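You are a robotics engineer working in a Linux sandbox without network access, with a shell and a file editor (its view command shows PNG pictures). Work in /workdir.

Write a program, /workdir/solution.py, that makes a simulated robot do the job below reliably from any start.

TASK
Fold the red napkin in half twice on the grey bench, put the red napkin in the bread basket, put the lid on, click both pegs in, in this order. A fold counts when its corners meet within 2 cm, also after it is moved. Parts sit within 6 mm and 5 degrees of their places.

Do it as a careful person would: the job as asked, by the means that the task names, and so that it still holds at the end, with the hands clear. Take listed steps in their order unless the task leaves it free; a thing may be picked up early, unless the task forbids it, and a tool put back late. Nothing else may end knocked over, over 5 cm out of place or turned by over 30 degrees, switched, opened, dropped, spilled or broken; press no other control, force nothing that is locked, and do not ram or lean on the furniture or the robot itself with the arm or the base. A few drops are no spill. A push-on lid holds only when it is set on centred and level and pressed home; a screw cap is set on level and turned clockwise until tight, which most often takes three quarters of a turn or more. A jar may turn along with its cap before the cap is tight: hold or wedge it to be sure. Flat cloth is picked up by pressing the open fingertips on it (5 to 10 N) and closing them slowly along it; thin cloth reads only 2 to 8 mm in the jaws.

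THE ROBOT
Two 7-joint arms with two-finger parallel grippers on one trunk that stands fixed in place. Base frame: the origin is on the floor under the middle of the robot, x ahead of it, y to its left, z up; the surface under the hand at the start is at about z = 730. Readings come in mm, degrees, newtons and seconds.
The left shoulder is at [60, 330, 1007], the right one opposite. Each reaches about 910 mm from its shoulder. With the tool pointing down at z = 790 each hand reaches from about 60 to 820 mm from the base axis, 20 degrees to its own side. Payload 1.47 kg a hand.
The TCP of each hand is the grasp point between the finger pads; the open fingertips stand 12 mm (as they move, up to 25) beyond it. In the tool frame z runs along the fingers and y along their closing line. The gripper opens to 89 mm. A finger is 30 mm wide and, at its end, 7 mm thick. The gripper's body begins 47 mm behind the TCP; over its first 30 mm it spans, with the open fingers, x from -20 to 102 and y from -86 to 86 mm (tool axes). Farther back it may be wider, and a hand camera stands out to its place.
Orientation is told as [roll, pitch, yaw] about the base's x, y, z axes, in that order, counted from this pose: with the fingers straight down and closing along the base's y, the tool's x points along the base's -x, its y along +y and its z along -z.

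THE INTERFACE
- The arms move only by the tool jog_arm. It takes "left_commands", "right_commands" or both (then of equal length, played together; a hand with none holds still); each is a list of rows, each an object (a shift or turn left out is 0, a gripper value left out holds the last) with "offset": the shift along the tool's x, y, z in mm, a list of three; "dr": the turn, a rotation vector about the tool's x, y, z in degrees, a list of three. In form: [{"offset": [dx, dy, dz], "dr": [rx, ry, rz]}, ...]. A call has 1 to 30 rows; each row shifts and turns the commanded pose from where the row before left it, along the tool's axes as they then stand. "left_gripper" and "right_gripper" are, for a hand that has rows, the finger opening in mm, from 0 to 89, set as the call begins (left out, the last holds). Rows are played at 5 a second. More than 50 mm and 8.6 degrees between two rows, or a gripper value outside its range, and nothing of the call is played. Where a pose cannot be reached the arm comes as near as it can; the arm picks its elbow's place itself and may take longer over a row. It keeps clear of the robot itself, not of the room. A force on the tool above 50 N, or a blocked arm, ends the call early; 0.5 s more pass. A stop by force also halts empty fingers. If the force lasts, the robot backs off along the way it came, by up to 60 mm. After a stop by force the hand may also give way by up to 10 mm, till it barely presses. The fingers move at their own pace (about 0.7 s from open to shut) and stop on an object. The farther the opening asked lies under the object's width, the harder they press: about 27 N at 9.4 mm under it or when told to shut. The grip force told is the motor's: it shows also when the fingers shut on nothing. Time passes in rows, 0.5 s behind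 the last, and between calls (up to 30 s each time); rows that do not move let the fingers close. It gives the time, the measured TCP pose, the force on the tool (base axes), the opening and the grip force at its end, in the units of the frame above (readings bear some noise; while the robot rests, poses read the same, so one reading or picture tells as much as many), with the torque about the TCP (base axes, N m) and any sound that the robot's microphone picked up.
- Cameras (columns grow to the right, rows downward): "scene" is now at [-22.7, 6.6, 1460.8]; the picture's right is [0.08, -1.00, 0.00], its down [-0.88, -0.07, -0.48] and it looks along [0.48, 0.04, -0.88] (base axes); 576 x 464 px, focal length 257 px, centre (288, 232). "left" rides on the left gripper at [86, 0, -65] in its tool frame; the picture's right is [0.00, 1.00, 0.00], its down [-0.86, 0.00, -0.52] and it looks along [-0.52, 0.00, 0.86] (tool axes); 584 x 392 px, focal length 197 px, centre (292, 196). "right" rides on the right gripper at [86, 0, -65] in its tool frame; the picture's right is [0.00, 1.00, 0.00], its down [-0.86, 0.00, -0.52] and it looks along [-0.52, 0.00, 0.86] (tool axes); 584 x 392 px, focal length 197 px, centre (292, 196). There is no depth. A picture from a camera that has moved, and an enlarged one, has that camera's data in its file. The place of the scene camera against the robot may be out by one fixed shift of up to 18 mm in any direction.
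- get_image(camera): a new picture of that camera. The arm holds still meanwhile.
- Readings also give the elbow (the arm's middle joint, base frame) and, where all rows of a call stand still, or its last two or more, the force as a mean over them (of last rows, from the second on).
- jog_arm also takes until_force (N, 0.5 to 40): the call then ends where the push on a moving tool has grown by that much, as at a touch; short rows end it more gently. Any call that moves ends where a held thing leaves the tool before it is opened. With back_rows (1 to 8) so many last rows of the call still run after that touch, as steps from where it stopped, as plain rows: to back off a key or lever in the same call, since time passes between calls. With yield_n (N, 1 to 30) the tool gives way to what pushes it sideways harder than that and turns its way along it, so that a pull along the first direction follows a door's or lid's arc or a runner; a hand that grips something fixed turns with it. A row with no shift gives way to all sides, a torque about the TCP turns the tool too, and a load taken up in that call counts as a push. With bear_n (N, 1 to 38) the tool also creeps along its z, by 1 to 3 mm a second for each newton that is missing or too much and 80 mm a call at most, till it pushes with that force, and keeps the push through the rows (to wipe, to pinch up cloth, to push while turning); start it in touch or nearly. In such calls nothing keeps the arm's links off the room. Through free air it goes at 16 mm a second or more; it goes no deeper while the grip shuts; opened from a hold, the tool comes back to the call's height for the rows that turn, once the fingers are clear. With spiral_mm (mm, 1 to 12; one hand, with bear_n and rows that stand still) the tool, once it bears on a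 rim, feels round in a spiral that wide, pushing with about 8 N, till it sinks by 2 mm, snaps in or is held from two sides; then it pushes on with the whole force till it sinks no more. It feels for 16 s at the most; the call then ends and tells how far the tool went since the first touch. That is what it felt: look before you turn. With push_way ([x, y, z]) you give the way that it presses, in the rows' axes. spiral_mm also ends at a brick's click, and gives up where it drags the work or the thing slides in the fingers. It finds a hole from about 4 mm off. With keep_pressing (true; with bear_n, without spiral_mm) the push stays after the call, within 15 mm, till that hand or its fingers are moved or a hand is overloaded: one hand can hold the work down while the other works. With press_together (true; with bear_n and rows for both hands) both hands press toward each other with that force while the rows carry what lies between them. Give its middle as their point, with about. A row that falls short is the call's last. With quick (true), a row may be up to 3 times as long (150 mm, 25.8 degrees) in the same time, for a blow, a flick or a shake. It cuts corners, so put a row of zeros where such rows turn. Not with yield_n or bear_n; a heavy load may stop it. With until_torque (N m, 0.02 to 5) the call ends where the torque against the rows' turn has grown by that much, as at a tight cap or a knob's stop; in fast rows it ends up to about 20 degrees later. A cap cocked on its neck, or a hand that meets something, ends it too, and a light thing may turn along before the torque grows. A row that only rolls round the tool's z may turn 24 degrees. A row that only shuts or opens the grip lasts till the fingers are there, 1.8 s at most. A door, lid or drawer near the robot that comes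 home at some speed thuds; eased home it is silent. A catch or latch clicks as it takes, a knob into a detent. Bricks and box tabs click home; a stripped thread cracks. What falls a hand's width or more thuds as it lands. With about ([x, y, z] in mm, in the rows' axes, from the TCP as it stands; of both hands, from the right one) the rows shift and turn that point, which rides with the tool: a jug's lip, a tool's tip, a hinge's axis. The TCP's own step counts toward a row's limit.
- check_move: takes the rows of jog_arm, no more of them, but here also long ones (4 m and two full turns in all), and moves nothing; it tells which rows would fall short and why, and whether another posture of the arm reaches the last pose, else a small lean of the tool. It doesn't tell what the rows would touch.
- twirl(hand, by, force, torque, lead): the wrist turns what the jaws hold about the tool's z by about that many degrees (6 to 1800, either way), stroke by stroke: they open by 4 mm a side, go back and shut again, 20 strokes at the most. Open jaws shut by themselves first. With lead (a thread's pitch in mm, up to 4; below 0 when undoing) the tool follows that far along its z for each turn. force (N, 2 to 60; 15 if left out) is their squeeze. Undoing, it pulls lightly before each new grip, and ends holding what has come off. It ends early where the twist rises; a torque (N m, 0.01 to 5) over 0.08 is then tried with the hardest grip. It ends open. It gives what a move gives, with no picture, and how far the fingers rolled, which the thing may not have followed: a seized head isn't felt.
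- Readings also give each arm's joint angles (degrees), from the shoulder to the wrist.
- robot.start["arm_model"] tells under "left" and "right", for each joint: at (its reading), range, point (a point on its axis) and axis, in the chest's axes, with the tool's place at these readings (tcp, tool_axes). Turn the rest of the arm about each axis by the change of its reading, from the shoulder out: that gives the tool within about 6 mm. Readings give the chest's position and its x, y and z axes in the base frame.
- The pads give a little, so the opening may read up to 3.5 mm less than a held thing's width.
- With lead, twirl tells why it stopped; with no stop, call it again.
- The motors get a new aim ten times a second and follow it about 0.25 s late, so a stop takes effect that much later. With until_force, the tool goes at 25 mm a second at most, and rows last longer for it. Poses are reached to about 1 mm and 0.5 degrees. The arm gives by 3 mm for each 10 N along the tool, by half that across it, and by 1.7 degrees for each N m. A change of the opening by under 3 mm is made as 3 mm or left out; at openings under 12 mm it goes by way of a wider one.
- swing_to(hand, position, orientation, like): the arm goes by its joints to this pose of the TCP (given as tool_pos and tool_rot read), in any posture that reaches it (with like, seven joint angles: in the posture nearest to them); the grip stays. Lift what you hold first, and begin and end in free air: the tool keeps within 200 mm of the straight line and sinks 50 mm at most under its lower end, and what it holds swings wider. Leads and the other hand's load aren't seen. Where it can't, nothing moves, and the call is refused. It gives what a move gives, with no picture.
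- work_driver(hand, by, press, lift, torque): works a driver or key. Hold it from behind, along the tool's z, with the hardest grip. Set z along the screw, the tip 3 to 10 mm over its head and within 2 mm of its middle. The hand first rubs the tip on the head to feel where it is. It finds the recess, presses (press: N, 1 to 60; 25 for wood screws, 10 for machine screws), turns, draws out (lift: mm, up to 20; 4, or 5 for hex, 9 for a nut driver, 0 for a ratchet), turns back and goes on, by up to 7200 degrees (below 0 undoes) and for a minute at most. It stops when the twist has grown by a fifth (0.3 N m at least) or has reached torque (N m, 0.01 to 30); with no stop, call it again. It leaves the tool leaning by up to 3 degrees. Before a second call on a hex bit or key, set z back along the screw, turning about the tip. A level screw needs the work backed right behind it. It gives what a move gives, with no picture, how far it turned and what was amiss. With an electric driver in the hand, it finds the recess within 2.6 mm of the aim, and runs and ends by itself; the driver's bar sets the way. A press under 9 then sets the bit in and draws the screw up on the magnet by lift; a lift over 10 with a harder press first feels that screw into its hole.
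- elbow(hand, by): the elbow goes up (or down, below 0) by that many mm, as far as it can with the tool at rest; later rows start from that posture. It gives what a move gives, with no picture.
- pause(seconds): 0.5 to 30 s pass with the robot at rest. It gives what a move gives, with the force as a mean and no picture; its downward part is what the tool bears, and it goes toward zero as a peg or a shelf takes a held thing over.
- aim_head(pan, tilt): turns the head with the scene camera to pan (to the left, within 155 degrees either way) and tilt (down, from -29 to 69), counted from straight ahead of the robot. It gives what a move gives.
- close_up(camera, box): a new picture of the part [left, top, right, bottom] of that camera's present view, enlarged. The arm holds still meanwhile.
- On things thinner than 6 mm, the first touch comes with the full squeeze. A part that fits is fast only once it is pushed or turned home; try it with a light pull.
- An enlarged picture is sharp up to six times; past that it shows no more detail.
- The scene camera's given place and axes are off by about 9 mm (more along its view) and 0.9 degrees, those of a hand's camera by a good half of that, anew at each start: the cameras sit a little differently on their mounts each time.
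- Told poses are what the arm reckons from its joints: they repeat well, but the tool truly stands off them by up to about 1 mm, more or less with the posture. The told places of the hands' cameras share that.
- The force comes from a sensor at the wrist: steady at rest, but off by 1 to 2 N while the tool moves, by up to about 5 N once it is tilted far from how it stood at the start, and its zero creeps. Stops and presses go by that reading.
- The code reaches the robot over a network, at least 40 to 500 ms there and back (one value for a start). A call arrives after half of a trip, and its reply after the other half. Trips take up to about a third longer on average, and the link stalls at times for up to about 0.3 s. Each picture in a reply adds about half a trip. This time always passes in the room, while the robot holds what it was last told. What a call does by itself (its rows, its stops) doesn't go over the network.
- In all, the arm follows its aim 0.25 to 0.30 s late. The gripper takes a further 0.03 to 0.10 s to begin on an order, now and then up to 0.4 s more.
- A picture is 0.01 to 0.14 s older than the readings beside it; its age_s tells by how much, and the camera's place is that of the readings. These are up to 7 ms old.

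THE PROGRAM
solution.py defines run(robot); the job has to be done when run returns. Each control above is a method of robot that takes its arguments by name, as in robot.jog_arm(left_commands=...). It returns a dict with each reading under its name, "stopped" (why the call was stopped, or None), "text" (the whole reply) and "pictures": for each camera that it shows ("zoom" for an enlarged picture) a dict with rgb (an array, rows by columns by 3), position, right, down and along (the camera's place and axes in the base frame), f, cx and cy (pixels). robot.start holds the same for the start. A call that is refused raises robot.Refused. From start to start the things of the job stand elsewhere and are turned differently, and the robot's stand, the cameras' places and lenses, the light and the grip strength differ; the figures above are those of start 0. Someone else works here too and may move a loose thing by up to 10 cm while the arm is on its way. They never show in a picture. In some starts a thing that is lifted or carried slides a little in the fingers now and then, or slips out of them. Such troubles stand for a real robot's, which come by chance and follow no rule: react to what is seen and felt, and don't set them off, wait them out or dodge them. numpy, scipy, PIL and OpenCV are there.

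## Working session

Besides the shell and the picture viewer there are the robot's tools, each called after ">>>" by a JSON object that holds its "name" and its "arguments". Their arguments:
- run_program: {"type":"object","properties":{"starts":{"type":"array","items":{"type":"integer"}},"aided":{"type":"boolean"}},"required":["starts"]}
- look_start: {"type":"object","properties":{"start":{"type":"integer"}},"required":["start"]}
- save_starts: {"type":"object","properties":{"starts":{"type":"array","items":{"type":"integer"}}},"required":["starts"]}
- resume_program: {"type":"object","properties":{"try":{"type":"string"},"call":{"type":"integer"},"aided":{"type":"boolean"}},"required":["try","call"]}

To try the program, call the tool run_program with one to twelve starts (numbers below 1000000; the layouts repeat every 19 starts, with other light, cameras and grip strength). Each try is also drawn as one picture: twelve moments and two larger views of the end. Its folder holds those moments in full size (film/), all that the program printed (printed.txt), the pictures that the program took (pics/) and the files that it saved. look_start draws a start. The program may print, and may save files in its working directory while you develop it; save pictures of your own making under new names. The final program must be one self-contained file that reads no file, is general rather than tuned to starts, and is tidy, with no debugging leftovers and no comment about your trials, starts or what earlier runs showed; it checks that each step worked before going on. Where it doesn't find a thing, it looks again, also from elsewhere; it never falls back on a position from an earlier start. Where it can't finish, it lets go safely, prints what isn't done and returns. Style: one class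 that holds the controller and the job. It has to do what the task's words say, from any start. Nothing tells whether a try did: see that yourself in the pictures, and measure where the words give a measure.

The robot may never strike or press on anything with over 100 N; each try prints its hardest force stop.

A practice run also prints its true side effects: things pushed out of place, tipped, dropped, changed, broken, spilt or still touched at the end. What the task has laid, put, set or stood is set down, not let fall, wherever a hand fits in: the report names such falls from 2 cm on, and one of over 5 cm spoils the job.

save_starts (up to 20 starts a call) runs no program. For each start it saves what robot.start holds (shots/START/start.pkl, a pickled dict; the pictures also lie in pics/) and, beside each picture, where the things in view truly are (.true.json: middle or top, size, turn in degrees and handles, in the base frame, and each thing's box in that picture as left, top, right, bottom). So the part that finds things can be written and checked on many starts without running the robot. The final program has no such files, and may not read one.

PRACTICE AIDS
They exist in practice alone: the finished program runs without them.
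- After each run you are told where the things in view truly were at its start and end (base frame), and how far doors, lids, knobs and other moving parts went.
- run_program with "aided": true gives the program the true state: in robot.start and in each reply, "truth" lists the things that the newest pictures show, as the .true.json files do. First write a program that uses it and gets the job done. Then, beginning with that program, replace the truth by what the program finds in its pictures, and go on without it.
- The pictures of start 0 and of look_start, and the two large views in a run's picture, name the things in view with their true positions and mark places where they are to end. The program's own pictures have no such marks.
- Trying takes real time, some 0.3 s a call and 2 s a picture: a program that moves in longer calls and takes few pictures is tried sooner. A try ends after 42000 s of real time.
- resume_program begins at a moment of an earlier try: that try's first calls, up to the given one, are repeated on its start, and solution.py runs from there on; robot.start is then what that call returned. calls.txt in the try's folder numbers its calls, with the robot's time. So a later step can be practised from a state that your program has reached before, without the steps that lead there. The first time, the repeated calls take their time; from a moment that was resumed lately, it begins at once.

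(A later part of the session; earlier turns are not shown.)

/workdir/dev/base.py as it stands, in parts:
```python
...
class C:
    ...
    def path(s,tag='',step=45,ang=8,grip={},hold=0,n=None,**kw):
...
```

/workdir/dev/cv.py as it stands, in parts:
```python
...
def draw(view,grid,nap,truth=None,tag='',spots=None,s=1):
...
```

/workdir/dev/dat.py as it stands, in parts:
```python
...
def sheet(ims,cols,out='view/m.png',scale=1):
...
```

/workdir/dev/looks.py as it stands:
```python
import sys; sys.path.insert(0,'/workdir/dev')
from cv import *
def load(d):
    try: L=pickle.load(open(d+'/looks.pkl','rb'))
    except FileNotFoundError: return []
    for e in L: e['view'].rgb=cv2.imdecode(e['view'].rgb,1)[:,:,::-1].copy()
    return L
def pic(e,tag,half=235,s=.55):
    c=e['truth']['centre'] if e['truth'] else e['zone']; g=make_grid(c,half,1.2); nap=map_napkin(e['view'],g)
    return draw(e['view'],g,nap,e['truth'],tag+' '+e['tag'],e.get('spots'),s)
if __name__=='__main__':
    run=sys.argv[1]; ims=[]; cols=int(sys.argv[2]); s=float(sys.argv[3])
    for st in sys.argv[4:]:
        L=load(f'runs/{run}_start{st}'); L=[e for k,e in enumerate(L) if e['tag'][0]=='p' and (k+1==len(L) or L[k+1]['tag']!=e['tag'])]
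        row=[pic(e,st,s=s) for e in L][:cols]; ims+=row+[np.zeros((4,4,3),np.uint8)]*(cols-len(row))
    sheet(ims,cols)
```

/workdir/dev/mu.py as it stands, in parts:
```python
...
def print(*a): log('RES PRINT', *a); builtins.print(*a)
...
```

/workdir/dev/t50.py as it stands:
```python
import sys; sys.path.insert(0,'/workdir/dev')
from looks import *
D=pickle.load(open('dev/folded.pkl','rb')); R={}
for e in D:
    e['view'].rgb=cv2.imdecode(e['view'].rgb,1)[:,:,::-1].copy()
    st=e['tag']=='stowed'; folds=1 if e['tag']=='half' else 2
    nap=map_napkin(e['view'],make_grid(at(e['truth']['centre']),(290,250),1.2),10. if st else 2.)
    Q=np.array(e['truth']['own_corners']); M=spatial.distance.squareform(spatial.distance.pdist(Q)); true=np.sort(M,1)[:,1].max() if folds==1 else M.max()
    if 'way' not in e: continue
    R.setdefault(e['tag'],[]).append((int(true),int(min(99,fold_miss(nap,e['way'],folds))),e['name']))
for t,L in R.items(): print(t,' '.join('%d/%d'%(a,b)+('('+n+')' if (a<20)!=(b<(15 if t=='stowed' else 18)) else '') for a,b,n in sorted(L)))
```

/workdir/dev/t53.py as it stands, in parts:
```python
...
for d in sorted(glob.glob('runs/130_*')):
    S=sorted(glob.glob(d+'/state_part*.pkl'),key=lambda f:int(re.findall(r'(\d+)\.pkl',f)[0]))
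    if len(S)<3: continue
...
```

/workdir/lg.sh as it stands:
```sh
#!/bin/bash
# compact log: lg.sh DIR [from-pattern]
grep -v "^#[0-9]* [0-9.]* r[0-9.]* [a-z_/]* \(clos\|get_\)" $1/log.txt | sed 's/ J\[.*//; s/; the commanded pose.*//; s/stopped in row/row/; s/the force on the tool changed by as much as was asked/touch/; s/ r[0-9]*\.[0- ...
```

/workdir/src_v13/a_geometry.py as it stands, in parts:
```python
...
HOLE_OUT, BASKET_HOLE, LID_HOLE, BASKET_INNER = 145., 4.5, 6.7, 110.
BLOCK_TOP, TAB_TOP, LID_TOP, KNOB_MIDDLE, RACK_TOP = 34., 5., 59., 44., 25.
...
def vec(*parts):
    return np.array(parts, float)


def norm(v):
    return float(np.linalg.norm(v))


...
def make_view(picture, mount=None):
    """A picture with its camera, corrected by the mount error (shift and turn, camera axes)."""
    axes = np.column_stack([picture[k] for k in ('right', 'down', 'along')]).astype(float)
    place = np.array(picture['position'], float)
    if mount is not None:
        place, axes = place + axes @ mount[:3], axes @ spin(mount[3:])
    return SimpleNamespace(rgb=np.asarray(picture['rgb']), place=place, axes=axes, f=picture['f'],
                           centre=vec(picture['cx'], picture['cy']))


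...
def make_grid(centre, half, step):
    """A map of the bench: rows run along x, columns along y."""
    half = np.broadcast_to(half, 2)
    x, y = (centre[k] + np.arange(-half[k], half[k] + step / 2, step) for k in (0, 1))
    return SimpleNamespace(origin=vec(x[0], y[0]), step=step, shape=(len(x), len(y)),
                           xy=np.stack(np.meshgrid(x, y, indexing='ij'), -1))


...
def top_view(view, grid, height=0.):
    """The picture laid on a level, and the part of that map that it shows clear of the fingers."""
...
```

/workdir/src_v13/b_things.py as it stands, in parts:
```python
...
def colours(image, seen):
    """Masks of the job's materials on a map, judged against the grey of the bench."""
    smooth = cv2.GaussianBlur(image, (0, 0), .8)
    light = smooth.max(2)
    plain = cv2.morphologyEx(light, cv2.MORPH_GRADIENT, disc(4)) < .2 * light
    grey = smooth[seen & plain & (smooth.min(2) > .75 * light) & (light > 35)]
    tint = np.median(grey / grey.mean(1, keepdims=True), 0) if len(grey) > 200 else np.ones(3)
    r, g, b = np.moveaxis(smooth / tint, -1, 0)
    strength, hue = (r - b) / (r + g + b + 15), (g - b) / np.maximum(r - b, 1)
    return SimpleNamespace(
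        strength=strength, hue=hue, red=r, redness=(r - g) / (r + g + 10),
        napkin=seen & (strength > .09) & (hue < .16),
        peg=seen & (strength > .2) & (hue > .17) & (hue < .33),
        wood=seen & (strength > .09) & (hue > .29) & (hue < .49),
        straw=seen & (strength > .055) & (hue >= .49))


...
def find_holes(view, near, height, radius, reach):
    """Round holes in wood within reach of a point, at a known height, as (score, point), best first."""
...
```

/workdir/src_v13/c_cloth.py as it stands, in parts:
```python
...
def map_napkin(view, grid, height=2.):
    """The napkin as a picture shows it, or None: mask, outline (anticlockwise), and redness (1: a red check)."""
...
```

```bash
cd /workdir; ./lg.sh runs/131_start1001 260 | sed 's/> stops so far[^>]*//' | awk '/^#33[3-9]|^#3[4-9][0-9]/{f=1} /^#402/{f=0} f' | grep -v "survey\|look/\|rest/\|straighten" | cut -c1-200 | head -48; echo; ./lg.sh runs/131_start1007 200 | awk '/RES part True/{n++} n==2' | head -22 | cut -c1-170; ls runs/131_start1007/pics | grep zoom.png | sed -n 14,30p | tr '\n' ' '; echo; ls runs/131_start1001/pics | grep zoom.png | tr '\n' ' '
```

```text
#333 689.3 click_peg/stand_peg/fetch_peg/take_peg left=5 until_force=8 l [551.5 172.6 731.4] y-134 F[0.3, 0.4, -1.3] o25.6/0 
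#334 690.8 stand_peg/fetch_peg/take_peg/hold left=1 leftG=0.0 l [551.5 172.7 731.4] y-134 F[0.3, 0.3, -1.2] o20.8/28 
#335 693.8 click_peg/stand_peg/hand_over/travel left=11 right=11 leftG=0.0 rightG=40.0 l [470.7 116.5 804.6] y-90 l[ -0. -45.] F[0.4, 0.7, -0.7] o20.8/28 r [467.6 61.2 873.3] y-173 l[-20. 39.] F[0.2, 
#336 694.8 click_peg/stand_peg/hand_over left=2 right=2 l [471.5 117.7 804.7] y-90 l[ 0. -45.] F[0.5, 1.3, -0.7] o20.8/28 r [468. 87.6 846.2] y-173 l[-20. 39.] F[0.5, 1.2, 0.6] o40.0/0 
#337 696.4 click_peg/stand_peg/hand_over right=4 until_force=6 r [469.2 102.9 831.4] y-172 l[-20. 38.] F[0.6, 0.8, 0.3] o40.0/0 
#338 697.4 click_peg/stand_peg/hand_over/hold right=1 rightG=0.0 r [468.6 103. 831.7] y-172 l[-20. 38.] F[-0.2, 0.8, 0.8] o21.2/28 
#339 698.5 click_peg/stand_peg/hand_over/hold left=1 leftG=40.0 l [471.7 117. 805. ] y-90 l[ 0. -45.] F[0.4, 1.0, -1.1] o40.4/0 
#340 699.9 click_peg/stand_peg/hand_over left=4 l [470.2 159.4 847. ] y-90 l[ -0. -45.] F[0.3, 1.1, -1.1] o40.4/0 
#346 716.9 click_peg/stand_peg/travel right=17 r [ 258.8 -270.4 811.9] y-177 l[-18. -6.] F[0.2, 0.2, -0.1] o20.4/29 
#347 718.4 click_peg/stand_peg right=7 until_force=10 r [ 259. -270.2 804.3] y-177 l[-18. -6.] F[0.3, 0.0, 0.6] o20.4/28 > row 4 (right hand): touch
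#348 727.6 click_peg/stand_peg/hold right=3 bear_n=10 spiral_mm=4 r [ 253.8 -270.3 796.4] y-178 l[-18. -6.] F[0.1, 0.2, 1.3][0.03, 0.02, 0.03] o20.4/28 > the right tool went since the first touch: [-5
#349 741.3 click_peg/stand_peg/hold right=3 bear_n=10 spiral_mm=4 r [ 247.9 -278.5 795.2] y-179 l[-17. -6.] F[4.1, -0.5, 6.4][-0.02, -0.09, 0.0] o20.4/28 > the right tool went since the first touch: [
#350 743.3 click_peg/stand_peg right=3 r [ 244.8 -279.1 821.9] y-179 l[-18. -6.] F[-1.1, 0.2, -2.0] o20.4/28 
RES PRINT Trying again: the peg does not enter its hole
#351 746.3 recover/put_back/travel right=12 r [476. 65.1 801.5] y-172 l[-19. 40.] F[-8.0, 1.7, 40.9] o20.4/28 
#352 747.3 recover/put_back/travel right=1 r [475.6 68.1 801. ] y-171 l[-19. 40.] F[0.0, 1.8, 0.5] o20.4/28 > row 1 (right hand): the force on the tool passed its limit at 67 N (the readings are from 
RES PRINT Trying again: row 1 (right hand): the force on the tool passed its limit at 67 N (the readings are from after the stop)
#353 748.8 recover/put_back/hold left=1 right=1 leftG=58.4 rightG=40.0 l [ 400.4 439.9 1010.3] y-90 F[0.5, 0.8, -1.9] o58.4/0 r [476.9 67.1 802.1] y-171 l[-19. 40.] F[0.2, 2.8, 3.2] o39.6/0 
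#354 750.0 recover/put_back left=3 right=3 l [ 400. 439.9 1070.2] y-90 F[0.6, 0.2, -1.5] o58.4/0 r [476.7 65.9 860.2] y-171 l[-19. 40.] F[0.3, 1.0, 0.4] o39.6/0 
RES PRINT Trying again: the lid or the basket is not seen
#361 761.7 recover/put_back/hold left=1 right=1 leftG=76.4 rightG=57.6 l [ 479.2 169.7 1129.9] y-90 F[0.7, 0.7, -2.0] o76.5/0 r [ 480.5 -359.4 1129.3] y90 F[0.3, 0.4, -0.1] o57.6/0 
#362 763.8 recover/put_back left=3 right=3 l [ 479.3 169.4 1189.4] y-90 F[0.9, 0.3, -1.8] o76.5/0 r [ 479.9 -359.6 1189.2] y90 F[0.1, 0.0, 0.0] o57.6/0 
#392 811.7 fetch_peg/move_peg/take_peg/travel left=24 leftG=38.0 l [565.6 103.7 758.1] y106 F[0.3, 0.5, -1.7] o37.2/0 
#393 813.4 stand_peg/fetch_peg/move_peg/take_peg left=5 until_force=8 l [566.6 104.1 732.6] y106 F[0.5, 0.5, -1.8] o37.2/0 
#394 814.6 fetch_peg/move_peg/take_peg/hold left=1 leftG=0.0 l [566.3 104.1 732.6] y106 F[0.5, 0.9, -1.7] o20.4/28 
#395 818.6 stand_peg/fetch_peg/move_peg/travel left=16 l [492.8 140.2 742.4] y180 F[0.7, 0.6, -1.6] o20.4/28 
#396 819.9 click_peg/stand_peg/fetch_peg/move_peg left=3 until_force=3 l [495. 139.9 731.8] y180 F[0.0, 1.3, 0.5] o20.4/28 
#397 820.9 fetch_peg/move_peg/let_go/hold left=1 leftG=38.0 l [494.9 140.1 730.7] y180 F[0.7, 0.8, -1.7] o38.4/0 
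#398 822.2 stand_peg/fetch_peg/move_peg/let_go left=3 l [495.1 140. 791.4] y180 F[0.5, 0.7, -2.0] o38.4/0 
#401 830.3 stand_peg/fetch_peg/take_peg/travel left=15 leftG=26.0 l [522.3 137.1 759.5] y180 F[0.8, 0.1, -1.6] o26.4/0 

RES part True min 33
#180 382.6 fetch_peg/examine/look/travel left=13 leftG=40.0 l [622.1 167.7 850.4] y-90 F[-0.6, 0.5, -0.1] o39.6/0
#182 386.9 stand_peg/fetch_peg/take_peg/travel left=15 leftG=26.0 l [640.8 255.8 760. ] y180 F[-0.8, 0.5, 0.0] o25.5/0
#183 388.7 click_peg/stand_peg/fetch_peg/take_peg left=5 until_force=8 l [639.4 254. 731.4] y-180 F[-0.3, 0.4, 0.2] o25.5/0
#184 389.8 stand_peg/fetch_peg/take_peg/hold left=1 leftG=0.0 l [639.5 254.1 731.7] y-180 F[-0.5, 0.3, 0.6] o7.9/28
#185 393.8 click_peg/stand_peg/hand_over/travel left=17 right=17 leftG=0.0 rightG=40.0 l [474.2 39.9 803.6] y-90 l[ 0. -45.] F[-1.0, 1.0, 0.7] o7.7/28 r [470.3 -15.3 873.
#186 394.9 click_peg/stand_peg/hand_over left=2 right=2 l [472.7 39.7 805. ] y-90 l[ -0. -45.] F[-0.9, 1.1, 0.9] o7.7/28 r [469.9 11.1 846.5] y-179 l[-2. 47.] F[3.0, 0.6,
#187 396.4 click_peg/stand_peg/hand_over right=4 until_force=6 r [470.1 26.1 832. ] y-179 l[-2. 48.] F[2.7, 0.7, 0.3] o39.6/0
#188 397.5 click_peg/stand_peg/hand_over/hold right=1 rightG=0.0 r [470.1 26. 831.9] y-179 l[-2. 48.] F[3.1, 0.6, 0.3] o21.1/28
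#189 398.8 click_peg/stand_peg/hand_over/hold left=1 leftG=40.0 l [472.8 39.8 805.1] y-90 l[ -0. -45.] F[-0.7, 1.1, 1.0] o40.5/0
#190 400.4 click_peg/stand_peg/hand_over left=5 l [473.1 83.4 847. ] y-90 l[ 0. -45.] F[-0.9, 1.2, 0.6] o40.5/0
#191 403.3 look/make_room/rest/travel left=11 l [ 399.6 439.2 1010.9] y-90 F[-0.5, 0.5, 0.1] o40.5/0
#192 407.6 stand_peg/lid_stays/look/travel right=18 r [ 450.2 -283.6 1048.6] y90 l[ 0. -13.] F[-0.3, -0.2, 0.3] o20.9/28
#194 410.2 click_peg/stand_peg/look/travel right=9 r [ 360.6 -349.2 874.4] y70 F[0.4, -0.6, 0.1] o20.9/28
#196 416.7 click_peg/stand_peg/look/travel right=27 r [ 301.1 -511.5 874.5] y-110 F[0.6, -0.4, 0.7] o20.9/28
RES PRINT Trying again: the hole for the peg is not seen
#198 417.9 recover/put_back/hold left=1 leftG=58.5 l [ 399.6 439. 1010.8] y-90 F[-0.4, 0.6, 0.2] o58.3/0
#199 419.2 recover/put_back left=3 l [ 399.2 438.8 1070.2] y-90 F[-0.5, 0.2, 0.0] o58.3/0
#200 424.3 recover/rest/travel left=22 right=22 l [ 399.9 440.7 1010.4] y-90 F[-0.6, 0.3, 0.7] o58.3/0 r [ 399.6 -439.8 1010.9] y90 F[0.4, -0.5, 0.2] o20.9/28
#201 426.4 recover/survey/travel left=7 right=7 l [ 389.8 490. 1130.4] y-90 F[-0.6, 0.7, 0.1] o58.3/0 r [ 389.2 -449.5 1129.8] y90 F[1.0, -0.2, 0.0] o20.9/28
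#204 430.2 recover/survey/travel left=14 l [ 388.6 80.1 1130.4] y-90 F[-0.6, 0.0, 0.2] o58.3/0
#206 433.8 click_peg/lid_stays/look/travel right=9 r [ 455. -278.8 1048. ] y90 l[ 0. -13.] F[0.0, -0.7, 0.5] o20.9/28
093_zoom.png 101_zoom.png 116_zoom.png 124_zoom.png 127_zoom.png 129_zoom.png 142_zoom.png 144_zoom.png 160_zoom.png 164_zoom.png 177_zoom.png 179_zoom.png 181_zoom.png 198_zoom.png 200_zoom.png 214_zoom.png 216_zoom.png 
003_zoom.png 004_zoom.png 020_zoom.png 022_zoom.png 025_zoom.png 027_zoom.png 042_zoom.png 044_zoom.png 057_zoom.png 078_zoom.png 080_zoom.png 097_zoom.png 099_zoom.png 102_zoom.png 117_zoom.png 125_zoom.png 127_zoom.png 142_zoom.png 150_zoom.png 153_zoom.png 155_zoom.png 168_zoom.png 170_zoom.png 190_zoom.png 193_zoom.png 206_zoom.png 208_zoom.png 210_zoom.png 227_zoom.png 229_zoom.png 249_zoom.png 253_zoom.png 256_zoom.png 258_zoom.png 282_zoom.png 285_zoom.png 288_zoom.png 291_zoom.png 293_zoom.png 312_zoom.png 315_zoom.png 319_zoom.png 321_zoom.png 337_zoom.png 339_zoom.png 351_zoom.png 353_zoom.png 356_zoom.png 366_zoom.png 378_zoom.png 390_zoom.png 393_zoom.png 420_zoom.png 423_zoom.png 426_zoom.png 429_zoom.png 433_zoom.png 436_zoom.png 441_zoom.png 450_zoom.png 463_zoom.png 478_zoom.png 486_zoom.png 488_zoom.png 512_zoom.png 514_zoom.png 516_zoom.png 527_zoom.png 540_zoom.png 542_zoom.png 
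```

```bash
cd /workdir; grep -A3 "^#34[89]" runs/131_start1001/log.txt | grep ">" | cut -c1-260; cat > dev/pv.py <<'EOF'
import sys; sys.path.insert(0,'/workdir/dev')
from looks import *
from PIL import Image
import re
def pview(f):
    j=json.load(open(f.replace('.png','.json'))); j['rgb']=np.array(Image.open(f).convert('RGB')); return j
def states(d,tag='part'): return [pickle.load(open(f,'rb')) for f in sorted(glob.glob(d+f'/state_{tag}*.pkl'),key=lambda f:int(re.findall(r'(\d+)\.pkl',f)[0]))]
EOF
cat > /tmp/a.py <<'EOF'
import sys; sys.path.insert(0,'/workdir/dev')
from pv import *
ims=[]
for st,nums,kind in ((1007,(214,216,218),'h'),(1001,(282,285,315),'l')):
    d=f'runs/131_start{st}'; S=states(d)[1]
    for f in sorted(glob.glob(d+'/pics/*_zoom.png')):
        n=int(f.split('/')[-1][:3])
        if (st==1007 and 214<=n<=224) or (st==1001 and n in (282,285,321)):
            v=make_view(pview(f),S['mount']['right']); ims.append(np.ascontiguousarray(v.rgb))
            if kind=='h': print(n,[(round(s,2),(p-S['seats'][0]).round(1)) for s,p in find_holes(v,S['seats'][0],BLOCK_TOP,BASKET_HOLE,25)])
            else: print(n,[(round(s,2),(p-S['lid'].centre).round(0)) for s,p in find_holes(v,S['lid'].centre,39,LID_HOLE,205)][:6])
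sheet(ims,3)
EOF
python3 /tmp/a.py
```

```text
      > the right tool went since the first touch: [-5.6, 0.2, -7.7]
      > stops so far: 2, the hardest at 50 N
      > the right tool went since the first touch: [-6.4, -8.3, -1.3]
      > stops so far: 2, the hardest at 50 N
214 [(0.42, array([1.1, 0.2, 0. ]))]
216 []
282 [(0.51, array([-148.,   -4.,   39.])), (0.46, array([148.,   5.,  39.])), (0.11, array([ -7., -13.,  39.]))]
285 [(0.51, array([-148.,   -4.,   39.])), (0.48, array([148.,   5.,  39.])), (0.12, array([-10., -13.,  39.]))]
321 []
```

View /workdir/view/m.png

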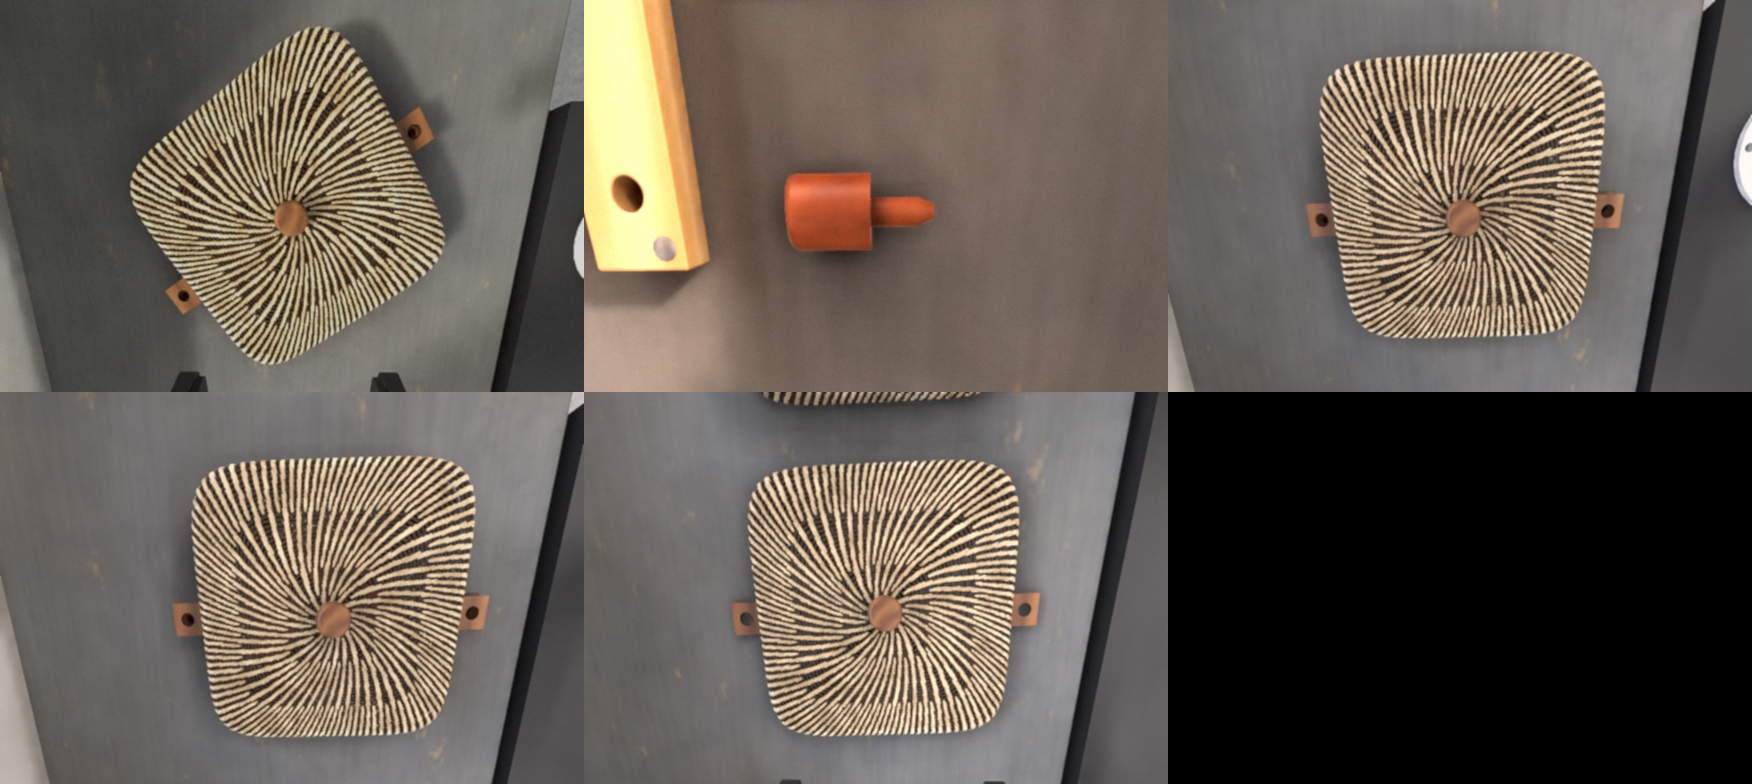

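```bash
cd /workdir; cat > /tmp/a.py <<'EOF'
import sys; sys.path.insert(0,'/workdir/dev')
from pv import *
ims=[]
d='runs/131_start1007'; S=states(d)[1]; k=0
for f in sorted(glob.glob(d+'/pics/*_zoom.png')):
    n=int(f.split('/')[-1][:3]); j=json.load(open(f.replace('.png','.json')))
    if n>216 and norm(vec(*j['position'])[:2]-S['seats'][0][:2])<30:
        v=make_view(pview(f),S['mount']['right']); k+=1
        if k>6: break
        if k in (1,2,4): ims.append(np.ascontiguousarray(v.rgb))
        print(n,[(round(s,2),(p-S['seats'][0]).round(1)) for s,p in find_holes(v,S['seats'][0],BLOCK_TOP,BASKET_HOLE,25)])
        g=make_grid(S['seats'][0],25,.7); im,seen=top_view(v,g,34); L=colours(im,seen); r=np.linalg.norm(g.xy-S['seats'][0][:2],axis=-1); m=(r>8)&(r<11)
        print('   wood',L.wood[m].mean().round(2),'strength',np.median(L.strength[m]).round(2),'hue',np.percentile(L.hue[m],[10,50,90]).round(2), 'grey', np.median(im[r>22],0))
sheet(ims,3)
EOF
python3 /tmp/a.py
```

```text
232 [(0.57, array([0.2, 0.4, 0. ])), (0.19, array([-1.5, 24.4,  0. ])), (0.17, array([ 7.9, 24.7,  0. ])), (0.12, array([10., 14.,  0.]))]
   wood 1.0 strength 0.25 hue [0.36 0.39 0.43] grey [62. 59. 56.]
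234 [(0.66, array([ 8.9, 24.3,  0. ])), (0.55, array([1. , 2.3, 0. ])), (0.19, array([-5.6, 24.4,  0. ])), (0.18, array([24.4,  5.5,  0. ]))]
   wood 1.0 strength 0.25 hue [0.35 0.39 0.44] grey [60. 56. 53.]
247 [(0.57, array([0.1, 0.2, 0. ])), (0.11, array([ 9.7, 13.9,  0. ]))]
   wood 1.0 strength 0.25 hue [0.37 0.39 0.43] grey [58. 55. 52.]
249 [(0.56, array([ 9.7, 24. ,  0. ])), (0.52, array([0.9, 2.2, 0. ])), (0.22, array([-5.2, 24.4,  0. ])), (0.19, array([24.4,  5.4,  0. ]))]
   wood 1.0 strength 0.25 hue [0.36 0.39 0.44] grey [61. 57. 54.]
262 [(0.58, array([-0.1,  0.3,  0. ])), (0.17, array([-0.5, 24.3,  0. ])), (0.12, array([ 9.8, 13.8,  0. ]))]
   wood 1.0 strength 0.25 hue [0.36 0.39 0.43] grey [60. 57. 54.]
264 [(0.64, array([ 9.7, 24.2,  0. ])), (0.56, array([0.9, 2.3, 0. ])), (0.22, array([-5.4, 24.4,  0. ])), (0.19, array([24.5,  5.5,  0. ]))]
   wood 1.0 strength 0.25 hue [0.36 0.39 0.44] grey [59. 55. 52.]
```

View /workdir/view/m.png

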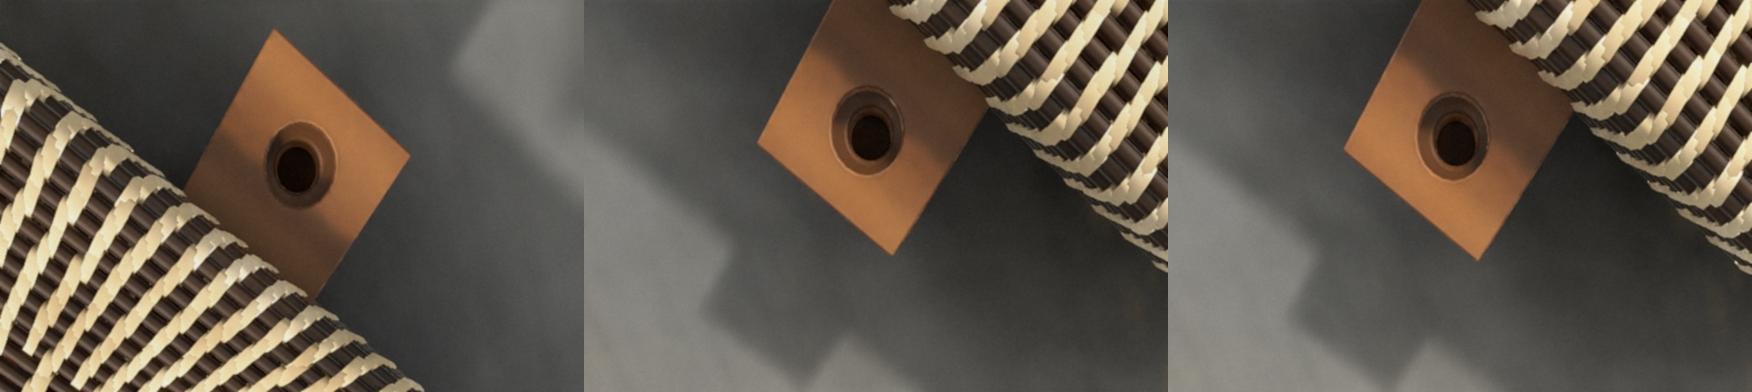

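```bash
cd /workdir; grep -l "basket" dev/[kxyzprsem]*.py | tr '\n' ' '; echo; for v in 1 3 5 7 9; do echo "--- v$v"; sed -n '/def put_napkin/,/let_go/p' src_v$v/f_cloth.py | grep -v '^\s*$' | cut -c1-150 | tail -9; done; grep -h "STAGE\|moved" runs/130_start{93,103,110,96}/log.txt | cut -c1-130
```

```text
dev/k2.py dev/k3.py dev/kb.py dev/m1.py dev/m2.py dev/m3.py dev/mb.py dev/mock.py dev/mu.py dev/r1.py dev/r2.py dev/r3.py dev/r5.py dev/s1.py dev/x1.py 
--- v1
        pose = self.cloth_pose('right', centre + (100 - sizes[0] / 2) * ahead + 18 * left, bearing(left))
        self.make_room('right', centre)
        self.pinch({'right': pose}, 85, 12)
        aim = lambda way, along, height: self.aim('right', at(self.basket.centre + along * way + 18 * across(way), 4 + height), bearing(across(way)), 
        way = min((heading(self.basket.yaw + turn) for turn in range(0, 360, 90)), key=lambda way: abs(wrap(bearing(way) - 30)))
        self.go({'right': [shifted(pose, UP * 145), aim(way, -65, 140), aim(way, -65, 75)]}, step=25., settle=1)
        self.go({'right': [aim(way, -10, 50), aim(way, 45, 36), aim(way, 38, 22), aim(way, 18, 8)]}, step=18.)
        self.unpinch(['right'], 85)
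        self.heap = self.basket.centre[None, :2]
--- v3
                cost += self.strain('right', shifted(pick, UP * 3), 89) + sum(self.strain('right', aim(*step), 30, [self.basket]) for step in ((-215, 
                options.append((cost, pick, aim))
        _, pick, aim = min(options, key=lambda option: option[0])
        self.make_room('right', place)
        self.pinch({'right': pick}, 89, 8)
        self.go({'right': [shifted(pick, UP * 40 + 15 * out), aim(-215, 105), aim(-60, 90)]}, step=22.)
        self.heap = basket[None, :2]
        self.go({'right': [aim(60, 45), aim(108, 25), aim(95, 10)]}, step=18.)
        self.let_go('right', 50, 90.)
--- v5
        stations = [make_pose(tip, pick.yaw + turned, self.cloth_pose('right', tip, yaw + turned, [lean * entry], 40.).lean)
                    for tip, turned, lean in path]
        self.make_room('right', place)
        self.pinch({'right': pick}, 46, 8)
        if self.opening('right') < 3.9:
            raise RuntimeError('not all layers of the napkin were caught')
        self.heap = basket[None, :2]
        self.go({'right': stations}, step=22.)
        self.let_go('right', 40, 90.)
--- v7
        path += [(at(basket + along * entry, height), turn, lean) for along, height, lean in
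                 ((-185, 85, 0), (-110, 95, 0), (-40, 75, 0), (25, 50, 5), (68, 25, 10), (56, 10, 10))]
        stations = [make_pose(tip, pick.yaw + turned, self.cloth_pose('right', tip, yaw + turned, [lean * entry], 40.).lean)
                    for tip, turned, lean in path]
        self.make_room('right', place)
        self.scoop(pick, out)
        self.heap = basket[None, :2]
        self.go({'right': stations}, step=22.)
        self.let_go('right', 40, 90.)
--- v9
            return centre + 90 * share * (1 - share) * out + share ** 2 * (ready - centre)
        self.make_room('right', place)
        self.scoop(pick, out)
        self.go({'right': stations((at(middle(share) + arm * heading(bearing(out) + share * turn), 22), share * turn, 0)
                                   for share in np.linspace(0, 1, 9))}, step=22.)
        self.heap = basket[None, :2]
        path = (-185, 85, 0), (-110, 95, 0), (-40, 75, 0), (30, 50, 5), (110 - SCOOP, 25, 10), (95 - SCOOP, 10, 10)
        self.go({'right': stations((at(basket + along * entry, height), turn, lean) for along, height, lean in path)}, step=22.)
        self.let_go('right', 40, 90.)
RES === moved ready 18
STAGE ready u [-352.0, -342.0, -356.0, -356.0] v [-37.0, -37.0, -28.0, -28.0] z [1.0, 9.0, 3.0, 1.0]
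RES === moved in 19
STAGE in u [-99.0, -87.0, -104.0, -104.0] v [-82.0, -79.0, -75.0, -75.0] z [5.0, 15.0, 7.0, 5.0]
RES === moved near 19
STAGE near u [-91.0, -78.0, -95.0, -95.0] v [-81.0, -79.0, -74.0, -74.0] z [5.0, 15.0, 7.0, 5.0]
RES === moved down 29
STAGE down u [-88.0, -65.0, -92.0, -93.0] v [-82.0, -79.0, -74.0, -75.0] z [5.0, 15.0, 7.0, 5.0]
RES === moved ready 27
STAGE ready u [-312.0, -312.0, -301.0, -298.0] v [-122.0, -118.0, -119.0, -99.0] z [2.0, 2.0, 1.0, 10.0]
RES === moved in 41
STAGE in u [-107.0, -106.0, -102.0, -95.0] v [-84.0, -81.0, -84.0, -46.0] z [6.0, 6.0, 5.0, 14.0]
RES === moved near 40
STAGE near u [-100.0, -99.0, -94.0, -87.0] v [-84.0, -81.0, -83.0, -46.0] z [6.0, 6.0, 5.0, 14.0]
RES === moved down 40
STAGE down u [-94.0, -93.0, -88.0, -80.0] v [-83.0, -80.0, -83.0, -46.0] z [7.0, 6.0, 5.0, 14.0]
RES === moved ready 12
STAGE ready u [-353.0, -355.0, -361.0, -353.0] v [-28.0, -16.0, -25.0, -28.0] z [1.0, 1.0, 1.0, 4.0]
RES === moved in 74
STAGE in u [-103.0, -107.0, -107.0, -36.0] v [-77.0, -69.0, -77.0, -79.0] z [5.0, 5.0, 5.0, 26.0]
RES === moved far 75
STAGE far u [-66.0, -69.0, -70.0, 2.0] v [-76.0, -68.0, -76.0, -79.0] z [5.0, 5.0, 5.0, 26.0]
RES === moved down 74
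STAGE down u [-66.0, -68.0, -69.0, 2.0] v [-76.0, -68.0, -76.0, -78.0] z [5.0, 5.0, 5.0, 26.0]
RES === moved ready 37
STAGE ready u [-361.0, -362.0, -328.0, -352.0] v [-34.0, -33.0, -45.0, -32.0] z [3.0, 1.0, 9.0, 12.0]
RES === moved in 17
STAGE in u [-110.0, -113.0, -108.0, -102.0] v [-59.0, -59.0, -61.0, -51.0] z [14.0, 7.0, 5.0, 18.0]
RES === moved far 16
STAGE far u [-71.0, -74.0, -69.0, -64.0] v [-63.0, -62.0, -64.0, -55.0] z [14.0, 7.0, 5.0, 18.0]
RES === moved down 16
STAGE down u [-71.0, -74.0, -69.0, -68.0] v [-63.0, -62.0, -64.0, -54.0] z [11.0, 7.0, 5.0, 18.0]
```

```bash
cd /workdir; for d in runs/130_* runs/129_*; do echo -n "${d##*start}: "; grep -h "=== quarter\|=== scoop\|=== moved\|=== stowed" $d/log.txt | sed 's/RES === //; s/moved //' | tr '\n' '|'; echo; done | grep "|"; python3 dev/t50.py | cut -c1-900; for s in 92 97 99 100 101 102; do echo $s; grep -h "STAGE" runs/130_start$s/log.txt | cut -c7-130 | sed 's/\.0//g'; done
```

```text
100: quarter true 19 seen 9|scoop 3.2 err 18|ready 16|in 11|far 11|down 11|stowed true 11 seen 5|
101: quarter true 10 seen 10|scoop 3.3 err 10|ready 10|in 10|near 9|down 9|stowed true 10 seen 9|
102: quarter true 21 seen 8|scoop 4.3 err 22|ready 12|in 8|far 7|down 7|stowed true 7 seen 3|
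103: quarter true 15 seen 8|scoop 4.8 err 22|ready 27|in 41|near 40|down 40|stowed true 37 seen 19|
110: quarter true 15 seen 16|scoop 4.4 err 15|ready 12|in 74|far 75|down 74|stowed true 69 seen 7|
92: quarter true 9 seen 11|scoop 3.6 err 10|ready 9|in 7|far 7|down 7|stowed true 6 seen 5|
93: quarter true 10 seen 10|scoop 3.2 err 17|ready 18|in 19|near 19|down 29|stowed true 20 seen 16|
96: quarter true 37 seen 8|scoop 3.3 err 36|ready 37|in 17|far 16|down 16|stowed true 16 seen 4|
97: quarter true 11 seen 8|scoop 3.2 err 10|ready 10|in 9|near 9|down 9|stowed true 9 seen 5|
98: quarter true 8 seen 8|scoop 3.6 err 10|ready 10|in 10|far 11|down 11|stowed true 10 seen 6|
99: quarter true 10 seen 9|scoop 3.0 err 10|ready 10|in 8|near 8|down 9|stowed true 8 seen 6|
81: quarter true 10 seen 10|scoop 4.3 err 11|11|15|stowed true 16 seen 5|
83: quarter true 15 seen 7|scoop 3.2 err 15|13|8|stowed true 6 seen 6|
85: quarter true 13 seen 15|scoop 3.1 err 13|13|13|stowed true 17 seen 8|
86: quarter true 13 seen 7|scoop 4.0 err 12|13|9|stowed true 9 seen 9|
87: quarter true 11 seen 6|scoop 3.2 err 11|12|17|
89: quarter true 15 seen 7|scoop 3.5 err 15|14|10|stowed true 10 seen 7|
90: quarter true 10 seen 8|scoop 3.2 err 9|9|9|stowed true 9 seen 4|
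half 2/6 2/6 3/5 3/6 3/99(130_94) 4/3 4/3 4/4 4/6 4/7 4/8 4/8 4/9 4/99(116_58) 5/4 5/4 5/5 5/6 5/6 5/8 5/14 6/5 6/6 6/8 6/8 6/8 6/9 6/99(118_74) 7/4 7/5 7/5 7/6 7/6 7/6 7/7 7/7 7/7 7/8 8/4 8/6 8/7 8/8 8/11 9/6 9/6 9/7 9/8 9/8 9/9 9/15 9/99(117_44) 10/6 10/7 10/8 10/11 11/8 11/10 11/99(112_41) 11/99(117_47) 12/6 12/99(117_47) 13/7 13/8 13/9 13/9 13/10 13/10 13/10 13/14 13/99(112_48) 14/5 14/11 14/13 15/99(112_40) 15/99(130_94) 16/6 16/99(130_94) 17/10 18/6 18/17 19/10 19/15 21/8(116_63) 21/10(112_41) 23/9(130_102) 24/99 25/7(112_41) 27/4(118_79) 30/99 34/8(116_61)
quarter 7/4 8/5 8/5 8/6 8/7 8/7 9/5 9/9 9/10 10/6 10/7 10/7 10/8 10/8 10/8 10/10 10/11 10/11 11/5 11/8 11/11 12/7 12/9 12/11 13/5 13/7 13/7 13/8 13/11 13/14 14/5 14/5 14/8 14/8 14/8 15/6 15/7 15/8 15/8 15/16 16/6 16/6 16/8 16/14 16/15 17/11 17/13 17/13 17/16 18/13 18/17 18/17 19/9 19/14 20/14(118_78) 20/16(117_41) 21/8(130_102) 21/13(117_41) 21/16(117_41) 24/26 25/16(116_62) 26/26 27/11(112_41) 30/10(116_61) 30/24 31/16(116_61) 31/18 32/26 35/4(116_61) 37/8(130_96) 38/32 51/48 60/99 61/99 67/99 67/99 121/99 122/99 129/99
stowed 6/5 6/11 7/3 8/3 8/8 9/4 9/5 9/6 9/8 9/8 10/5 10/5 10/6 10/10 10/11 10/13 11/4 11/9 13/6 16/4 16/6 16/12 17/8 18/14 19/14 20/14(130_93) 31/11(116_60) 32/99 33/99 37/99 50/99 69/99
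92
ready u [-358, -352, -349, -356] v [-70, -63, -69, -70] z [1, 1, 1, 1]
in u [-104, -103, -101, -106] v [-87, -81, -87, -82] z [5, 5, 5, 6]
far u [-70, -68, -66, -71] v [-86, -80, -86, -81] z [5, 5, 5, 6]
down u [-66, -65, -62, -68] v [-86, -81, -86, -81] z [5, 5, 5, 6]
97
ready u [-350, -356, -360, -357] v [-22, -22, -21, -16] z [1, 9, 2, 1]
in u [-100, -102, -103, -104] v [-86, -83, -85, -80] z [5, 14, 6, 5]
near u [-91, -93, -94, -95] v [-86, -83, -85, -80] z [5, 14, 6, 5]
down u [-85, -87, -89, -89] v [-88, -84, -87, -82] z [5, 14, 6, 5]
99
ready u [-357, -354, -349, -352] v [-54, -48, -54, -58] z [7, 6, 1, 6]
in u [-102, -102, -99, -103] v [-88, -82, -87, -84] z [12, 11, 6, 13]
near u [-94, -94, -91, -95] v [-86, -80, -85, -83] z [12, 11, 6, 12]
down u [-93, -93, -89, -94] v [-85, -79, -84, -82] z [12, 11, 6, 13]
100
ready u [-362, -356, -352, -360] v [6, 13, -3, 3] z [1, 1, 2, 1]
in u [-108, -107, -102, -108] v [-80, -74, -84, -77] z [5, 5, 5, 6]
far u [-72, -70, -65, -71] v [-79, -72, -82, -76] z [5, 5, 5, 6]
down u [-67, -66, -60, -66] v [-80, -74, -83, -77] z [5, 5, 5, 6]
101
ready u [-297, -301, -308, -306] v [-130, -125, -129, -128] z [1, 3, 1, 1]
in u [-97, -99, -103, -103] v [-94, -83, -89, -89] z [5, 7, 6, 5]
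near u [-93, -93, -98, -98] v [-91, -82, -87, -87] z [5, 7, 6, 5]
down u [-88, -89, -95, -95] v [-91, -81, -85, -85] z [5, 7, 6, 5]
102
ready u [-349, -352, -352, -355] v [-7, -5, -0, 3] z [1, 6, 5, 1]
in u [-96, -97, -95, -97] v [-83, -78, -77, -78] z [5, 11, 9, 5]
far u [-58, -60, -57, -59] v [-81, -76, -75, -76] z [5, 11, 9, 5]
down u [-58, -60, -57, -59] v [-81, -76, -75, -76] z [5, 11, 9, 5]
```

```bash
cd /workdir; ./lg.sh runs/131_start1011 300 | sed 's/> stops so far[^>]*//; s/advance_napkin\///; s/prepare_napkin\///' | awk '/^#22[1-8] |^#31[0-7] |RES holds|PRINT/' | cut -c1-235 | sed -n '8,30p'; cat > dev/seq2.py <<'EOF'
# seq2.py RUN COLS SCALE HALF starts... : every napkin view (unaided runs)
import sys; sys.path.insert(0,'/workdir/dev')
from looks import *
run=sys.argv[1]; cols=int(sys.argv[2]); s=float(sys.argv[3]); half=float(sys.argv[4]); ims=[]
for st in sys.argv[5:]:
    L=[e for e in load(f'runs/{run}_start{st}') if e['tag'][0]=='p']
    L=[e for k,e in enumerate(L) if not (k+1<len(L) and L[k+1]['tag'] in (e['tag']+'s',e['tag']) and (L[k+1]['call']-e['call']<4 or e['tag']=='p0s'))]
    for e in L:
        g=make_grid(e['centre'],half,1.2); ims.append(draw(e['view'],g,map_napkin(e['view'],g),e['truth'],st+' '+e['tag'],e.get('spots'),s))
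sheet(ims,cols)
EOF
python3 dev/seq2.py 131 7 .5 240 1011
```

```text
RES holds {'left': 0, 'right': 0} -1 [(array([449., 142.]), 306, array([ 6., -8.])), (array([535., 24.]), 126, array([-6., 8.]))]
RES holds {'left': 0, 'right': 0} 1 [(array([486., 172.]), 261, array([0., 0.])), (array([445., -80.]), 81, array([0., 0.]))]
RES holds {'left': 0, 'right': 180} 1 [(array([627., 210.]), 231, array([0., 0.])), (array([387., -91.]), 231, array([0., 0.]))]
#221 543.7 spread/pinch/press/travel left=21 right=21 leftG=50.0 rightG=50.0 l [626.1 209.9 751.3] y-128 F[-0.6, 0.0, -0.4] o49.7/0 r [387.7 -92.4 750.7] y-128 F[-0.1, 0.0, -0.3] o49.7/0
#222 545.5 spread/pinch/press left=4 right=4 until_force=8 l [626.5 209.7 729.5] y-129 F[-0.4, -0.2, -0.1] o49.7/0 r [387.2 -90. 729.9] y-128 F[-0.3, 0.0, -0.3] o49.7/0
#223 546.8 spread/pinch/press/hold left=2 right=2 bear_n=8 l [627.5 209.5 728.5] y-129 F[-2.9, 0.7, 7.8][0.01, 0.05, -0.02] o50.4/1 r [388. -89.9 729.4] y-129 F[-2.1, -1.2, 9.7][0.0, 0.01, 0.01] o50.4/2
#224 552.6 spread/pinch/hold left=1 right=1 leftG=0.0 rightG=0.0 bear_n=8 l [629.1 208.9 730.5] y-129 F[-1.5, 0.0, 8.2][-0.06, -0.04, -0.02] o2.3/5 r [389.2 -89.2 731.7] y-129 l[0. 1.] F[-0.4, -0.6, 8.8][-0.02, -0.01, 0.02] o3.1/12
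#225 553.7 spread/pinch left=1 right=1 l [626.9 210. 736.8] y-129 F[-0.2, -0.1, -0.2] o2.3/5 r [386.8 -90.8 738.9] y-129 F[-0.2, 0.3, -0.3] o3.1/12
#226 558.3 spread left=18 right=18 l [ 269.8 253.8 1080.8] y-90 F[-0.2, 0.1, -0.7] o2.3/6 r [ 270.7 -128.7 1080.1] y-90 F[-0.1, 0.1, -0.6] o3.1/12
#227 559.9 spread/hold left=4 right=4 l [ 270.1 253.7 1080.8] y-90 F[-0.6, -0.2, -0.6] o2.3/6 r [ 270.9 -128.8 1080. ] y-90 F[-0.3, 0.1, -0.6] o3.1/11
#228 564.1 spread left=16 right=16 l [632.3 253.7 749.1] y-90 l[-2. -0.] F[-7.2, 0.5, 4.3] o2.3/5 r [ 642.7 -129.8 750.9] y-90 F[0.3, 0.3, 0.6] o3.1/12 > row 16 (left hand): the force on the tool passed its limit at 50 N (the readi
RES PRINT Trying again: row 16 (left hand): the force on the tool passed its limit at 50 N (the readings are from after the stop)
RES holds {'left': 0, 'right': 180} -1 [(array([547., 168.]), 238, array([0., 0.])), (array([383., -96.]), 238, array([0., 0.]))]
RES PRINT Trying again: the napkin is not seen
RES holds {'left': 0, 'right': 0} 1 [(array([527., 135.]), 244, array([0., 0.])), (array([422., -81.]), 64, array([0., 0.]))]
RES holds {'left': -180, 'right': 0} -1 [(array([386., 208.]), 142, array([0., 0.])), (array([611., 34.]), 142, array([0., 0.]))]
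RES holds {'left': 0, 'right': 0} 1 [(array([408., 226.]), 310, array([0., 0.])), (array([586., 10.]), 130, array([0., 0.]))]
#310 747.4 spread/pinch/press/travel left=15 right=15 leftG=50.0 rightG=50.0 l [409.1 227.8 752.6] y-50 F[0.0, 0.0, -0.7] o49.9/0 r [588.2 8.4 751.1] y130 F[-0.6, -0.3, -0.5] o50.4/0 
#311 749.2 spread/pinch/press left=4 right=4 until_force=8 l [407.3 225.8 728.9] y-50 F[0.1, 0.1, -0.7] o49.9/0 r [586.4 11. 730.9] y130 F[-0.4, -0.9, 1.3] o50.4/0 
#312 750.6 spread/pinch/press/hold left=2 right=2 bear_n=8 l [409.6 226.7 728.2] y-50 F[-2.9, 5.4, 15.1][0.2, 0.21, -0.11] o45.5/4 r [586.5 11.2 730.5] y130 F[-0.9, -2.0, 7.1][-0.08, 0.12, 0.05] o50.7/1 
#313 756.4 spread/pinch/hold left=1 right=1 leftG=0.0 rightG=0.0 bear_n=8 l [407.8 224.6 729.4] y-50 F[-2.6, -1.1, 8.5][0.0, 0.08, 0.01] o2.3/28 r [587. 12.2 732.2] y130 F[-2.1, -1.7, 8.5][0.05, 0.01, 0.04] o2.3/12 
#314 758.2 spread/pinch left=1 right=1 l [407.9 225.6 738.6] y-50 F[-0.2, -0.2, -1.0] o2.3/28 r [585. 11.8 737.4] y130 F[-0.6, -0.5, -0.2] o2.1/11 
#315 762.6 spread left=18 right=18 l [ 269.8 218.4 1080.5] y-90 F[-0.2, -0.1, -0.9] o2.3/28 r [ 270.8 -60.3 1080.1] y90 F[-0.3, -0.1, -1.0] o2.1/11 
```

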